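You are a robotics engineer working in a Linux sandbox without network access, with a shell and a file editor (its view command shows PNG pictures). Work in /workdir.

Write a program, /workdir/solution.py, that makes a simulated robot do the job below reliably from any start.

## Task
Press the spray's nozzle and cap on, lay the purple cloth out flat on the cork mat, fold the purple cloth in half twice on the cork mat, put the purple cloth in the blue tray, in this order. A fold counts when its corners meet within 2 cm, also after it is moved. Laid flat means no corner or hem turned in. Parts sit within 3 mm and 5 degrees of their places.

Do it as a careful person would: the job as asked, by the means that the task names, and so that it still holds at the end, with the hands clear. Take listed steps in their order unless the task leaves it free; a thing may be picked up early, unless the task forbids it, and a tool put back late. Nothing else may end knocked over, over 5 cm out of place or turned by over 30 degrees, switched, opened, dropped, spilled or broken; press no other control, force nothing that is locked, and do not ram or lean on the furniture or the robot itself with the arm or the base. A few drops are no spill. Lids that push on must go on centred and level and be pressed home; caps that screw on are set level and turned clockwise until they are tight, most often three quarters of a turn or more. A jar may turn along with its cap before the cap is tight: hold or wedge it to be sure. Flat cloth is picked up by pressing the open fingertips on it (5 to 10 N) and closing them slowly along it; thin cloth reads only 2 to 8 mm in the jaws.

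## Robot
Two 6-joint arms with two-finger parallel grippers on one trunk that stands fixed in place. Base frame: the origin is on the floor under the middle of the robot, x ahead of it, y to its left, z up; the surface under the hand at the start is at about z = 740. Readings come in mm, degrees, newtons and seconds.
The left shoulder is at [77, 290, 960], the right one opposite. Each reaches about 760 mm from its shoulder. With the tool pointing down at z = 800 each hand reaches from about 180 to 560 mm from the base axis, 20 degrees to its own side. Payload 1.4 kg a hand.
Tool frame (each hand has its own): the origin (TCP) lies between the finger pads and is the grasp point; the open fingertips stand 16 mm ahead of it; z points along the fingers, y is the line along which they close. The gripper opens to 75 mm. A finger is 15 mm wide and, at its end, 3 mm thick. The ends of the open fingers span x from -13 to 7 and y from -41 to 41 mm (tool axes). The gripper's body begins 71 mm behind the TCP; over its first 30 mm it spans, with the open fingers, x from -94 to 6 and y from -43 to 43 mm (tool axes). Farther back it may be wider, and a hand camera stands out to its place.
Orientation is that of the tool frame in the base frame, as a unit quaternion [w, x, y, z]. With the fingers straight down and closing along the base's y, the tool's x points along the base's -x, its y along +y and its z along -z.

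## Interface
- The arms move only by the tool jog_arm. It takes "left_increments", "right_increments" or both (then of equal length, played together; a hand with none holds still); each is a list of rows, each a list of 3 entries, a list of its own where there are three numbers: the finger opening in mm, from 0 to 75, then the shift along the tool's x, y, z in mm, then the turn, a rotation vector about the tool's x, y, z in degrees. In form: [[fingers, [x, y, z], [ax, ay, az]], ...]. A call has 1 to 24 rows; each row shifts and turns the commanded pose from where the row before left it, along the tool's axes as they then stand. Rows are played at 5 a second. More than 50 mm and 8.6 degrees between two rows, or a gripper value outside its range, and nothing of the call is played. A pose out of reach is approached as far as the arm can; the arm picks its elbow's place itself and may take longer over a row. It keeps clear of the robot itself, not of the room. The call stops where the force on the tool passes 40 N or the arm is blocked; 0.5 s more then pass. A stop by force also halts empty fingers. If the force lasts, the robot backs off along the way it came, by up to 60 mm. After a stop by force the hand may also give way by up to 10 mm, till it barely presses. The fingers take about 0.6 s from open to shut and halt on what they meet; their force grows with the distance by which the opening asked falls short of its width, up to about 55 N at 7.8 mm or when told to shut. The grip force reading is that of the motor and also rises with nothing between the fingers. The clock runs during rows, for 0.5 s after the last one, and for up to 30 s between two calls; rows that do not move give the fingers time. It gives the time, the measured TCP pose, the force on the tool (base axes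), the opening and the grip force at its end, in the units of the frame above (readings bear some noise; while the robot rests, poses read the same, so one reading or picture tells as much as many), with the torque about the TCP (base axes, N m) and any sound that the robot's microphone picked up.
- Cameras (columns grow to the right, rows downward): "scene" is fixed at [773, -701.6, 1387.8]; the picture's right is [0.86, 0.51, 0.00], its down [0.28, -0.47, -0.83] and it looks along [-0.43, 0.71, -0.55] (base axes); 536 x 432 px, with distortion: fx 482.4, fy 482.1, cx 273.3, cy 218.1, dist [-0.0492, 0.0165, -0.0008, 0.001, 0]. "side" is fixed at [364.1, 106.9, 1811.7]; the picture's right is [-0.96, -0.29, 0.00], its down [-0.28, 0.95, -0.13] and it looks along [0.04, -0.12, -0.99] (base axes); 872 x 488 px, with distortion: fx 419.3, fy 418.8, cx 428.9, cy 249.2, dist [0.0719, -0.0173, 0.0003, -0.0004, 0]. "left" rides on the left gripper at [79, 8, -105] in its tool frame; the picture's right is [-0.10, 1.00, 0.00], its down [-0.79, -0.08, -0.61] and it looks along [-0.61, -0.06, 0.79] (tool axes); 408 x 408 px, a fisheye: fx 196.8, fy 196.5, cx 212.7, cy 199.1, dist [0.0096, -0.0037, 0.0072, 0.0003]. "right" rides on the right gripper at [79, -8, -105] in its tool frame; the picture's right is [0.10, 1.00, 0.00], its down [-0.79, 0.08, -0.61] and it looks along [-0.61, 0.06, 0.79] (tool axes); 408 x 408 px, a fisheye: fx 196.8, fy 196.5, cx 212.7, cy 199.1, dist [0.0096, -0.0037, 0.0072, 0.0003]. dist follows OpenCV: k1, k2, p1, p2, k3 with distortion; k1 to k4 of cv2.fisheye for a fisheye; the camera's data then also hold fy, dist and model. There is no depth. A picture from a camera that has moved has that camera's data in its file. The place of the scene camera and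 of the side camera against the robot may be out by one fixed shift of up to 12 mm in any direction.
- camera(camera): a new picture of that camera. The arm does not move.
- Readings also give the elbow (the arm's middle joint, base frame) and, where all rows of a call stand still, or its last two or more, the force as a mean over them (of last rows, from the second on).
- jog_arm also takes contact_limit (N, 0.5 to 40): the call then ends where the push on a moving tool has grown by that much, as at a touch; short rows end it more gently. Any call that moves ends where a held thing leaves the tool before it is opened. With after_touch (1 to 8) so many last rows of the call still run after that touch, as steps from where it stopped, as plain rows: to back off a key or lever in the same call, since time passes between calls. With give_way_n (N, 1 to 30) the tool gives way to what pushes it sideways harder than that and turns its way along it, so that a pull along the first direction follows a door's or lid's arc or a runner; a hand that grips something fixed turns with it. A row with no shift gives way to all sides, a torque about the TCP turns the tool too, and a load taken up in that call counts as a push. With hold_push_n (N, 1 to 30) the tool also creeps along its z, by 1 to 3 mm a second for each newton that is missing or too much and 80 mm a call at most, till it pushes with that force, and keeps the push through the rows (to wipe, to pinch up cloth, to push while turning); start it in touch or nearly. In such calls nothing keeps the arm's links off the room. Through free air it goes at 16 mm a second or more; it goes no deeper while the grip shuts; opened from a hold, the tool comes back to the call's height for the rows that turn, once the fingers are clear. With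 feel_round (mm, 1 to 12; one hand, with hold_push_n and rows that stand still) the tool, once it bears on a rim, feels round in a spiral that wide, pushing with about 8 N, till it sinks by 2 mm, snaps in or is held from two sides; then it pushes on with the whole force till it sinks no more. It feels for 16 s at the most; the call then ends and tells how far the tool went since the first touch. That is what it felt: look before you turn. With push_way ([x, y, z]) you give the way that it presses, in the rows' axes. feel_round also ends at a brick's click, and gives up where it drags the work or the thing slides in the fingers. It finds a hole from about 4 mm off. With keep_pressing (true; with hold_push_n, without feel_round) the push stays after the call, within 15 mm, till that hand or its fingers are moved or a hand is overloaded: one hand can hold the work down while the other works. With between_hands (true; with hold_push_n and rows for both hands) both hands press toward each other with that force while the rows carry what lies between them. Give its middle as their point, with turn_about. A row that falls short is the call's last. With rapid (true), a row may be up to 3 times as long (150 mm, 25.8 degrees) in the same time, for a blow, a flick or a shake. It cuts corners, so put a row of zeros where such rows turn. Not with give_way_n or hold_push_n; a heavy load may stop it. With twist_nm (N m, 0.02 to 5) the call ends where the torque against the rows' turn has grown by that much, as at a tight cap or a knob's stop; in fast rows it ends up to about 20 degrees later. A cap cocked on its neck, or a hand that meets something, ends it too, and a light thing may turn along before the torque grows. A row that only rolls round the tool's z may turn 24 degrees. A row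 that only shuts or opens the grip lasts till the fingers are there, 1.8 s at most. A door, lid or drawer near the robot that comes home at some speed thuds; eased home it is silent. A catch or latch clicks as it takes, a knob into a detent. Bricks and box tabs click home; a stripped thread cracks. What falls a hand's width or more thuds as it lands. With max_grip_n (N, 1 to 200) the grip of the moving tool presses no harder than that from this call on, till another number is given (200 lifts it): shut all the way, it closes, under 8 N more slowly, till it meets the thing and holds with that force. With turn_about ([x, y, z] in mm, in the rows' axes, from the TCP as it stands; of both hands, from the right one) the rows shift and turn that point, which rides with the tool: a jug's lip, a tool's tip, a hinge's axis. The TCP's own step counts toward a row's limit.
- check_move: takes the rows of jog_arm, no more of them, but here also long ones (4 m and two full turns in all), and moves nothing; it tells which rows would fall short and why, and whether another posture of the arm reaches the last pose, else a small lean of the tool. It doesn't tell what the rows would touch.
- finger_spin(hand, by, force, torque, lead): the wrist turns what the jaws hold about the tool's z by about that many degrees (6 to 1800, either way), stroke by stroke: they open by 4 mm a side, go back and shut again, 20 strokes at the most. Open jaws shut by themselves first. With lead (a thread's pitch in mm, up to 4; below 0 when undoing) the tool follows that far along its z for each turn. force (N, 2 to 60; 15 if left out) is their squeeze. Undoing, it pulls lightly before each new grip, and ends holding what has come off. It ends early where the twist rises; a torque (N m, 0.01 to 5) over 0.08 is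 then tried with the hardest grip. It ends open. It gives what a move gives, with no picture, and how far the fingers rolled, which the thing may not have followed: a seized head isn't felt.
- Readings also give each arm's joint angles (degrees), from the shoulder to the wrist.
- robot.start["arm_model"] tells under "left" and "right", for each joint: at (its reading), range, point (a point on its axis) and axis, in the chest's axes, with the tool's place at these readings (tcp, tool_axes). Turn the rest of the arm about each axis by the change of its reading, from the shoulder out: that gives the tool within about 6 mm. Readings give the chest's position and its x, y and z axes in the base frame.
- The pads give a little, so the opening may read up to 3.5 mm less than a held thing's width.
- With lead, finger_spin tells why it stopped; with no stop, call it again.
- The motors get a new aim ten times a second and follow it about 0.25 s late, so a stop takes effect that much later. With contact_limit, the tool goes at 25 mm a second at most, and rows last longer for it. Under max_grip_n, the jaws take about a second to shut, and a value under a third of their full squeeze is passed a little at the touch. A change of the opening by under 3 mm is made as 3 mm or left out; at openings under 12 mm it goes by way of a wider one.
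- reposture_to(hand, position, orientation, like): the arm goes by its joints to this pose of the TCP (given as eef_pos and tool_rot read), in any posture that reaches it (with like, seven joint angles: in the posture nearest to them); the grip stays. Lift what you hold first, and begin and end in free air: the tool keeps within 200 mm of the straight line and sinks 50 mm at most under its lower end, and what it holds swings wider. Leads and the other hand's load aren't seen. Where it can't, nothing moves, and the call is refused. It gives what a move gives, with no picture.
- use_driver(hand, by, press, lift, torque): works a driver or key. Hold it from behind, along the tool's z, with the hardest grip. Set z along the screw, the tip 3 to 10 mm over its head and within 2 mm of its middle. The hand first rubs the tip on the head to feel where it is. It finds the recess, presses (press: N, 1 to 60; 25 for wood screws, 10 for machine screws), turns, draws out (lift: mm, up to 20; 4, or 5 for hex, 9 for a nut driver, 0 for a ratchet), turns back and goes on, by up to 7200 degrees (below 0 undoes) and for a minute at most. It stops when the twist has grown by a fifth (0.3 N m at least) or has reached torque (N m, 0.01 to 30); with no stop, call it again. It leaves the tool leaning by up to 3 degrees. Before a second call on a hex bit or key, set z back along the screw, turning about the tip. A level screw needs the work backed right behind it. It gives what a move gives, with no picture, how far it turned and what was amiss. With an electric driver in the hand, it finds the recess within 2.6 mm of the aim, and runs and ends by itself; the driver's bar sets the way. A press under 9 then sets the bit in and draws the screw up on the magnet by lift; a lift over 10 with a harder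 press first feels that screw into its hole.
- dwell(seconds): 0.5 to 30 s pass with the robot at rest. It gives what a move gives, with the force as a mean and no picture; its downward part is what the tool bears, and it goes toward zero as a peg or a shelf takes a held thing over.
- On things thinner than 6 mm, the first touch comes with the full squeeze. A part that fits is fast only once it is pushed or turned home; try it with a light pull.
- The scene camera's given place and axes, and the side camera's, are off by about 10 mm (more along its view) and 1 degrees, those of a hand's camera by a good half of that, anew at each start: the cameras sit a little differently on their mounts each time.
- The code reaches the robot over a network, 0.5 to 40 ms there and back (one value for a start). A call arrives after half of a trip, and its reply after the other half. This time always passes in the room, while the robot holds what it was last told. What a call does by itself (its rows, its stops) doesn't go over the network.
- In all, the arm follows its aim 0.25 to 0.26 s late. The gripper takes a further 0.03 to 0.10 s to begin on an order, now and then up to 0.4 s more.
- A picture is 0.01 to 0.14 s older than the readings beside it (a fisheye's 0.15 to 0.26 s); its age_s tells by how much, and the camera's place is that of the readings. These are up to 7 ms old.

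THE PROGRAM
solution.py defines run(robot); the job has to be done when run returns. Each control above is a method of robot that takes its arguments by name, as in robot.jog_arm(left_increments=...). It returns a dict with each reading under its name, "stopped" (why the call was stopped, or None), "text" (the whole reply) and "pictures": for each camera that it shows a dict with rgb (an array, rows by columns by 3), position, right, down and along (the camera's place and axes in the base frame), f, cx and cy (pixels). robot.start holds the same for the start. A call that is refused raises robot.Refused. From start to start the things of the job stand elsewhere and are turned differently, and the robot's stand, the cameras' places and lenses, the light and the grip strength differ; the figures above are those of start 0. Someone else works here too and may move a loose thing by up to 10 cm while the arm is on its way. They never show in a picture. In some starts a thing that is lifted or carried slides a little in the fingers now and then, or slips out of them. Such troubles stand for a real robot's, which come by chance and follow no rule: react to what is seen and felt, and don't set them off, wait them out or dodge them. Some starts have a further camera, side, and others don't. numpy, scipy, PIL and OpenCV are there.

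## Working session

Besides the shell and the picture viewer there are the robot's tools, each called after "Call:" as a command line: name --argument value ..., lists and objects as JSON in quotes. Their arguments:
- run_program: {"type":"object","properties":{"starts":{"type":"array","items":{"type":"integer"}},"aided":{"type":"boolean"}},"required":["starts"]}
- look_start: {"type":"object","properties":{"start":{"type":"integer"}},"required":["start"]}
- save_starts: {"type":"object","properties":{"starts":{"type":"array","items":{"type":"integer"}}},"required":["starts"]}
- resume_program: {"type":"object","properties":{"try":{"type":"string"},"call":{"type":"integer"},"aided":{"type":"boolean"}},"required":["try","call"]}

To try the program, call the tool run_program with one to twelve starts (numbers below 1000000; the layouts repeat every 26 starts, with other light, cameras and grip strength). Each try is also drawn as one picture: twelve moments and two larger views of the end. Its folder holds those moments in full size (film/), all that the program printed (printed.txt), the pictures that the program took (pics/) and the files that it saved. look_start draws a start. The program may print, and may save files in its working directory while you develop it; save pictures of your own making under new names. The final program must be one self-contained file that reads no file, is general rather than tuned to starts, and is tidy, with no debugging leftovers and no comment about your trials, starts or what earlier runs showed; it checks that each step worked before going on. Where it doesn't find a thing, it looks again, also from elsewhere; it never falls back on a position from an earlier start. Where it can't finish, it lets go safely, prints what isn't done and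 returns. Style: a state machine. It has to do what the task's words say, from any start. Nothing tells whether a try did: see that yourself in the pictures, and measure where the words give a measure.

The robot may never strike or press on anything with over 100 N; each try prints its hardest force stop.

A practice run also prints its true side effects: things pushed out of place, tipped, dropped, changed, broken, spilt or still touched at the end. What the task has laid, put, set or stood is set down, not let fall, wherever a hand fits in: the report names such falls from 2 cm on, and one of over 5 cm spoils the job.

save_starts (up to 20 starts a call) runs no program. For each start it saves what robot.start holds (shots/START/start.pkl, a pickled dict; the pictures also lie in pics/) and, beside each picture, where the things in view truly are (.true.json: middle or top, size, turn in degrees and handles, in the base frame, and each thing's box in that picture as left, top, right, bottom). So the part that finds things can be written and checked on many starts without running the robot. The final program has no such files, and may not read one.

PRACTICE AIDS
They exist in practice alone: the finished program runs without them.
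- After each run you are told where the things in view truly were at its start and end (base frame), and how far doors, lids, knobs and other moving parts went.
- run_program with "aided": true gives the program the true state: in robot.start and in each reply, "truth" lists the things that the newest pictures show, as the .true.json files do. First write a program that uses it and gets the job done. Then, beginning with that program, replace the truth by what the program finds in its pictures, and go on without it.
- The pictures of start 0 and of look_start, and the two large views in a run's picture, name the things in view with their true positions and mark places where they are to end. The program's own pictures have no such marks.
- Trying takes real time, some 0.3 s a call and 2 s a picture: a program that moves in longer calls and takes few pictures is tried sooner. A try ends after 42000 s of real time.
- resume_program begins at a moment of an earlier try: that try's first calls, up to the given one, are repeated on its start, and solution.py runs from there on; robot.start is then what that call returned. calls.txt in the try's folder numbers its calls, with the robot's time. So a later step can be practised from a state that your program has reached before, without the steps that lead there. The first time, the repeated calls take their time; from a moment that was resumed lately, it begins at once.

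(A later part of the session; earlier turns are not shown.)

View /workdir/view/t.png

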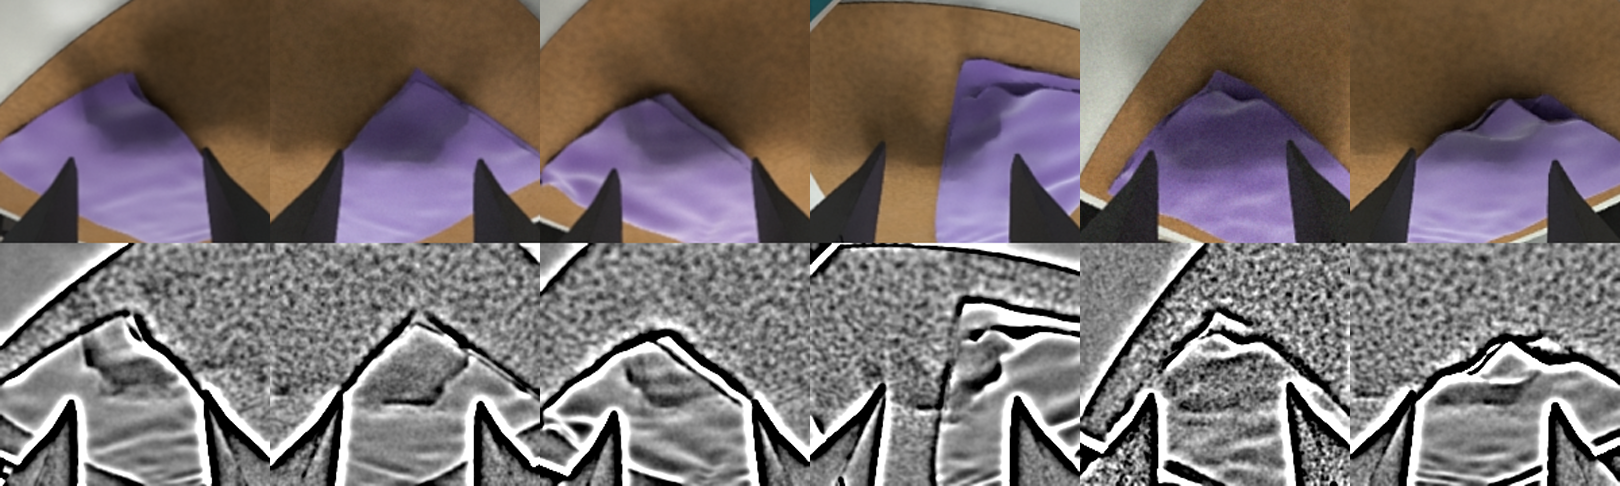

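```bash
cd /workdir; wc -l src/*.py; ls tools; nproc; free -g
```

```text
   188 src/arm.py
    42 src/arm0.py
   223 src/calib.py
   291 src/cloth.py
   136 src/clothsee.py
    97 src/dev.py
    14 src/dev0.py
    87 src/exp_base.py
    27 src/exp_damage.py
    42 src/exp_fold.py
   104 src/exp_fold2.py
    41 src/exp_job.py
    47 src/exp_mount.py
    27 src/exp_prim.py
     7 src/exp_spray.py
   176 src/fold.py
   302 src/job.py
   138 src/kin.py
    26 src/main.py
   182 src/parts.py
   156 src/plan.py
   247 src/spray.py
    70 src/view.py
  2670 total
brief.sh
build.sh
ck.py
common.py
dev.sh
fake.py
fit0.py
fit1.py
fit2.py
fit3.py
force.py
joints.py
kin0.py
last.py
logs.py
mont.py
py
rows.py
seq.py
shots.py
show.sh
smoke.py
sp.py
story.py
summ.py
tops.py
2
               total        used        free      shared  buff/cache   available
Mem:               3           0           3           0           0           3
Swap:              0           0           0
```

```bash
cd /workdir; cat src/cloth.py
```

```text
# ---------------------------------------------------------------- handling the cloth

SHUT = 1.2


def outline_in(views, plan, z=MAT_Z + 2.0):
    """The outline of the largest patch of cloth that views show, or None."""
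    round_brush = cv2.getStructuringElement(cv2.MORPH_ELLIPSE, (9, 9))
    patches = blobs(cv2.morphologyEx(cloth_map(views, plan, z).astype(np.uint8), cv2.MORPH_CLOSE, round_brush), 4000)
    return Outline(patches[0], plan, views) if patches else None


def survey(rig, aside=0.0):
    """The cloth's outline, seen from above by both hands' cameras, which follow it if it lies off the mat's middle."""
    centre = rig.mat.centre
    plan = TopMap(centre - [260.0, 400.0, 0.0], centre + [340.0, 520.0, 0.0])
    for otherwise in (150.0, -70.0, 0.0):
        poses = {arm: (vec(min(centre[0] - 90.0, 410.0), centre[1] + arm.kin.sign * 150.0 + aside, 1010.0),
                       tool_axes(aside / 6.0 - arm.kin.sign * 25.0, 22.0)) for arm in rig.arms}
        glide(rig, poses, {arm: [OPEN] for arm in rig.arms})
        found = outline_in([arm.look() for arm in rig.arms], plan)
        better = otherwise if found is None else np.clip(found.centre[1] - centre[1], -70.0, 150.0)
        if found is not None and abs(better - aside) < 120.0:
            return found
        aside = better
    raise Failed("the cloth is not to be seen")


def pinch_postures(spots, weight, tilt=10.0):
    """Postures for the hands at spots, and their cost.

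    A spot is a point for the fingertips, a direction that the jaws are to be near, and any further points to be reached."""
    costs = {arm: weight * np.abs(wrap(2.0 * (YAWS + 90.0 - heading(jaws)))) / 2.0 + 0.15 * np.abs(wrap(YAWS - outward(arm, tip)))
             + 0.7 * np.abs(TILTS - tilt) + np.maximum(TILTS - 30.0, 0.0) + sum(strain(arm, *tip_pose(point, POSTURES)) for point in further)
             for arm, (tip, jaws, *further) in spots.items()}
    return best_postures({arm: spot[0] for arm, spot in spots.items()}, dict.fromkeys(spots, POSTURES), costs, (0.0, 70.0))


def hover(rig, seen, tips, postures):
    """Bring the hands over spots of the cloth and check that it still lies as it was seen. Returns the hands' views."""
    goals = {arm: tip_pose(tips[arm] + UP * 115.0, postures[arm]) if arm in tips else home(arm) for arm in rig.arms}
    glide(rig, goals)
    rig.play({arm: path(arm.aimed, tip_pose(tips[arm] + UP * 70.0, postures[arm])) for arm in tips})
    views = {}
    for arm, tip in tips.items():
        view = views[arm] = arm.look()
        view.origin, view.axes = arm.model.camera(arm.q)
        near = (norm(seen.plan.xy - tip[:2]) < 70.0) & (ndimage.distance_transform_edt(seen.mask) > 8.0)
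        missing = np.mean(seen.plan.of(view, bare(view.image), MAT_Z + 2.0)[near] > 0.5)
        log('   hover', arm.side, yt(postures[arm]), round(float(missing), 2))
        if missing > 0.15:
            raise Failed("the cloth is not where it was seen")
    return views


def press(arm, poses, push, grips=None, **options):
    """Play poses while the fingertips are pressed down."""
    return arm.play(poses, grips, hold_push_n=push, push_way=(arm.axes.T @ -UP).tolist(), max_grip_n=200.0, **options)


def stroke(rig, shifts, openings, push):
    """Hand by hand, press the fingertips down and move the fingers from one opening to another while the hand shifts."""
    wait, rows = 9, 7
    for arm, shift in shifts.items():
        poses = [None] * wait + [(arm.aimed[0] + shift * k / rows, arm.aimed[1]) for k in range(1, rows + 1)] + [None]
        press(arm, poses, push, [openings[0]] * wait + list(np.linspace(*openings, rows + 1)[1:]))


def lower(rig, tips, postures, opening, height=12.0, rounds=1):
    """Bring the open fingertips to a height over spots, placed so that they land on them under a push."""
    goals = {arm: tip_pose(tips[arm] - 7.0 * at_height(postures[arm][:, 2], 0.0) + UP * height, postures[arm]) for arm in tips}
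    rig.play({arm: path(arm.aimed, goals[arm], 15.0) + [None] for arm in tips}, dict.fromkeys(tips, [opening]))
    for _ in range(rounds):
        settle(rig, goals)


def pinch(rig, tips, postures, opening, shifts=None):
    """Pinch the cloth up at spots. A hand that gets nothing tries once more, pressing harder."""
    lower(rig, tips, postures, opening)
    stroke(rig, shifts or dict.fromkeys(tips, np.zeros(3)), (opening, SHUT), 7.0)
    log('   pinch', [(arm.side[0], (tip_of(arm.pose) - tips[arm]).round(1).tolist(), arm.width, arm.force[2]) for arm in tips])
    for arm in set(tips) - set(holding(rig)):
        rise(rig, [arm], UP * 12.0)
        lower(rig, {arm: at_height(tip_of(arm.pose), MAT_Z)}, postures, opening)
        stroke(rig, {arm: np.zeros(3)}, (opening, SHUT), 10.0)
        log('   repinch', arm.side, arm.width)
    check_grip(rig, list(tips), opening)


def check_grip(rig, arms, opening):
    if set(holding(rig)) != set(arms):
        release(rig, arms, opening)
        raise Failed("the fingers did not get the cloth")


def settle(rig, goals):
    """Work off what the soft joints have left of a move."""
    fixes = {arm: (arm.aimed[0] + 0.85 * (point - arm.point), from_rotvec(0.7 * to_rotvec(axes @ arm.axes.T)) @ arm.aimed[1])
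             for arm, (point, axes) in goals.items()}
    rig.play({arm: [fix, None] for arm, fix in fixes.items()})


def rise(rig, arms, by=UP * 70.0):
    rig.play({arm: path(arm.pose, (arm.point + by, arm.axes), 12.0) for arm in arms})


def release(rig, arms, opening=40.0):
    rig.play(dict.fromkeys(arms, [None] * 4), dict.fromkeys(arms, np.linspace(SHUT, opening, 5)[1:]))
    rise(rig, arms)


def gauge_fingers(rig):
    """Note what the fingers read when they are shut on nothing."""
    readings = []
    for _ in range(2):
        rig.play(dict.fromkeys(rig.arms, [None] * 11), dict.fromkeys(rig.arms, [44.0] * 3 + list(np.linspace(44.0, SHUT, 8)[1:])))
        readings.append([arm.width for arm in rig.arms])
    log('   empty', readings)
    for arm, empty in zip(rig.arms, np.mean(readings, axis=0)):
        arm.empty = empty


def holding(rig):
    return [arm for arm in rig.arms if arm.grip == SHUT and arm.width > arm.empty + 0.4]


def waypoints(stages, step=60.0):
    """Points at most a step apart on the straight ways between stages, without the first."""
    points = []
    for a, b in zip(stages, stages[1:]):
        count = int(np.ceil(max(np.abs(b - a).max(), 1.0) / step))
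        points += [a + (b - a) * k / count for k in range(1, count + 1)]
    return points


def carry(rig, ways, wishes, step=22.0):
    """Lead the cloth along ways, and check that it stays in the hands."""
    poses, cost = plan_carry({arm: arm.aimed for arm in ways}, ways, wishes, step)
    if cost > 1000.0:
        raise Failed("the hands cannot follow the way that the cloth has to go")
    stopped = rig.play(poses)
    if stopped or set(holding(rig)) != set(ways):
        raise Failed(f"the cloth was not carried all the way ({stopped or 'it left the fingers'})")


def work_place(rig):
    """Where the flat cloth's middle is to lie: all on the mat, and as handy as may be."""
    return rig.mat.centre + np.clip(vec(450.0, 0.0, MAT_Z) - rig.mat.centre, -16.0, 16.0)


def drape(rig, arm):
    """Let the cloth hang from one hand and draw it across the mat, so that its lowest corner trails."""
    tip, side = tip_of(arm.aimed), arm.kin.sign
    middle = vec(min(rig.mat.centre[0], 470.0), *rig.mat.centre[1:])
    way = waypoints([tip, at_height(tip, max(tip[2], MAT_Z + 120.0)), middle + vec(0.0, side * 290.0, 340.0),
                     middle + vec(0.0, side * -50.0, 40.0), middle + vec(0.0, side * -130.0, 16.0)])
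    carry(rig, {arm: way}, {arm: [tool_axes(side * -45.0, 15.0)] * len(way)}, 26.0)
    release(rig, [arm])


def fetch(rig, seen, corners, depth=24.0):
    """Take the first of some corners that a hand reaches well, and drape the cloth from it."""
    options = []
    for rank, corner in enumerate(corners):
        tip = corner.point + unit(corner.inward + unit(seen.centre - corner.point)) * depth
        for arm in rig.arms:
            postures, cost = pinch_postures({arm: (tip, np.cross(UP, corner.inward))}, 0.3)
            options.append((cost + 40.0 * rank + 60.0 * (arm is rig.right), arm, tip, postures))
    cost, arm, tip, postures = min(options, key=lambda option: option[0])
    if cost > 1000.0:
        raise Failed("the cloth is out of reach")
    hover(rig, seen, {arm: tip}, postures)
    pinch(rig, {arm: tip}, postures, 52.0)
    drape(rig, arm)


class Span:
    """Both hands holding the cloth. A stage is the middle between them, their line's turn from the y axis and their distance."""

    def __init__(self, rig):
        self.rig = rig
        self.first = self.stage()
        self.axes = {arm: rot(2, -self.first[3]) @ arm.axes for arm in rig.arms}

    def stage(self):
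        left, right = (tip_of(arm.aimed) for arm in self.rig.arms)
        return np.r_[(left + right) / 2.0, wrap(heading(left - right) - 90.0), norm((left - right)[:2])]

    def go(self, stages, step=22.0, lean=0.0):
        """Go through stages, leaning the hands about their line by the end."""
        scale = vec(1.0, 1.0, 1.0, 3.0, 1.0)
        way = [stage / scale for stage in waypoints([stage * scale for stage in [self.stage()] + stages])]
        leans = np.linspace(0.0, lean, len(way) + 1)[1:]
        ways = {arm: [w[:3] + arm.kin.sign * w[4] / 2.0 * along(90.0 + w[3]) for w in way] for arm in self.axes}
        wishes = {arm: [rot(2, w[3]) @ rot(1, -more) @ axes for w, more in zip(way, leans)] for arm, axes in self.axes.items()}
        carry(self.rig, ways, wishes, step)

    def tension(self):
        left, right = self.rig.arms
        return float((right.force - left.force) @ unit(left.point - right.point)) / 2.0

    def stretch(self, most):
        """Draw the hands apart till the cloth is taut. Returns their distance."""
        stage, slack = self.stage(), None
        for _ in range(20):
            if stage[4] > most:
                break
            step = 4.0 if slack is not None and self.tension() > slack + 1.0 else 8.0
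            out = along(90.0 + stage[3]) * step / 2.0
            self.rig.play({arm: [(arm.aimed[0] + arm.kin.sign * out, arm.aimed[1]), None, None] for arm in self.axes}, exact=True)
            stage = self.stage()
            slack = min(self.tension(), 1.5) if slack is None else slack
            if self.tension() > slack + 2.5:
                break
        log('   tension', round(self.tension(), 1), round(norm(tip_of(self.rig.left.pose) - tip_of(self.rig.right.pose))), round(stage[4]))
        return stage[4] + PAR['ease']


def hem_cost(seen, first, second):
    """How little the outline from one corner to another looks like a whole hem with clean corners."""
    chord = second.point - first.point
    stretch = seen.stretch(first.index, first.index + (second.index - first.index) % len(seen.points))
    bend = np.abs(np.cross(stretch - first.point, unit(chord))[:, 2]).max()
    length = 0.5 * max(SIDE - 6.0 - norm(chord), 0.0) + 1.5 * max(norm(chord) - SIDE - 6.0, 0.0)
    return length + 0.6 * bend + sum(0.3 * max(90.0 - c.angle, 0.0) + 0.6 * max(c.angle - 92.0, 0.0) for c in (first, second))


def grip_spot(corner, other, centre, depth):
    if PAR['jaws'] == 't':
        return corner.point + corner.inward * depth, np.cross(UP, corner.inward)
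    hem = unit(other.point - corner.point)
    hem = max(corner.sides, key=lambda side: side @ hem)
    across = np.cross(UP, hem) * np.sign(np.cross(UP, hem) @ corner.inward)
    if PAR['jaws'] == 'y':
        return corner.point + hem * (depth + 1.0) + across * 11.0, hem
    return corner.point + corner.inward * (depth - 8.0), corner.inward


def choose_grips(rig, seen, corners, last, depth):
    """The two corners to spread the cloth from, other than those held last: spots and postures for the hands."""
    pairs = [(hem_cost(seen, a, b) + 60.0 * all(any(norm((c.point - p)[:2]) < 65.0 for p in last) for c in (a, b)), a, b)
             for a in corners for b in corners if norm(a.point - b.point) > 150.0]
    options = []
    for unlike, *pair in sorted(pairs, key=lambda pair: pair[0])[:5]:
        for ends in (pair, pair[::-1]):
            turn = abs(wrap(heading(ends[0].point - ends[1].point) - 90.0))
            if turn < 115.0:
                spots = {arm: grip_spot(c, other, seen.centre, depth) for arm, c, other in zip(rig.arms, ends, ends[::-1])}
                postures, cost = pinch_postures(spots, PAR['jw'])
                options.append((unlike + 0.05 * (cost + turn) + 1000.0 * (cost > 1000.0), unlike,
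                                {arm: spot[0] for arm, spot in spots.items()}, postures))
    cost, *best = min(options, key=lambda option: option[0], default=[1000.0])
    return best if cost < 1000.0 else None


def spread(rig, seen, tips, postures, opening=44.0):
    """Hang the cloth taut between both hands and lay it on the mat, the held edge leading. Returns where that edge ends."""
    def gathered(arm, axes, line):
        return 0.5 * opening * abs(axes[:, 1] @ line) * line

    hover(rig, seen, tips, postures)
    line = unit(tips[rig.left] - tips[rig.right])
    pinch(rig, tips, postures, opening, {arm: -arm.kin.sign * gathered(arm, postures[arm], line) - UP for arm in tips})
    span, place = Span(rig), work_place(rig)
    first = span.first
    way = -np.sign((seen.centre - first[:3]) @ along(first[3]))
    end = place[0] + way * 112.0
    start = np.clip(end - way * 390.0, 240.0, 710.0)

    def stage(x, z):
        return vec(x, place[1], MAT_Z + z, 0.0, width)

    width = first[4]
    span.go([first + vec(0.0, 0.0, 110.0, 0.0, 0.0), stage(np.clip(first[0], 380.0, 500.0), 320.0)], 30.0)
    width = span.stretch(330.0)
    span.go([stage(start, 315.0)], 30.0)
    spy('hang')
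    level = max(abs(end - start) - 275.0, 71.0)
    span.go([stage(start + way * 70.0, 240.0), stage(start + way * level, 240.0)] + [stage(end - way * back, z) for back, z in PAR['prof']])
    level_postures, cost = best_postures({arm: tip_of(arm.aimed) for arm in tips}, dict.fromkeys(tips, POSTURES),
                                         {arm: angle_between(POSTURES, span.axes[arm]) + angle_between(POSTURES, arm.axes) for arm in tips})
    log('   laid', way, first[3], first[4], width, [(yt(span.axes[a]), yt(level_postures[a])) for a in tips])
    rig.play({arm: path(arm.aimed, tip_pose(tip_of(arm.aimed), level_postures[arm])) for arm in tips})
    spy('laid')
    shifts = {arm: arm.kin.sign * gathered(arm, arm.axes, along(90.0)) + way * gathered(arm, arm.axes, along(0.0)) for arm in tips}
    stroke(rig, shifts, (SHUT, opening), 4.0)
    ends = [tip_of(arm.pose) for arm in tips]
    rise(rig, rig.arms)
    return ends
```

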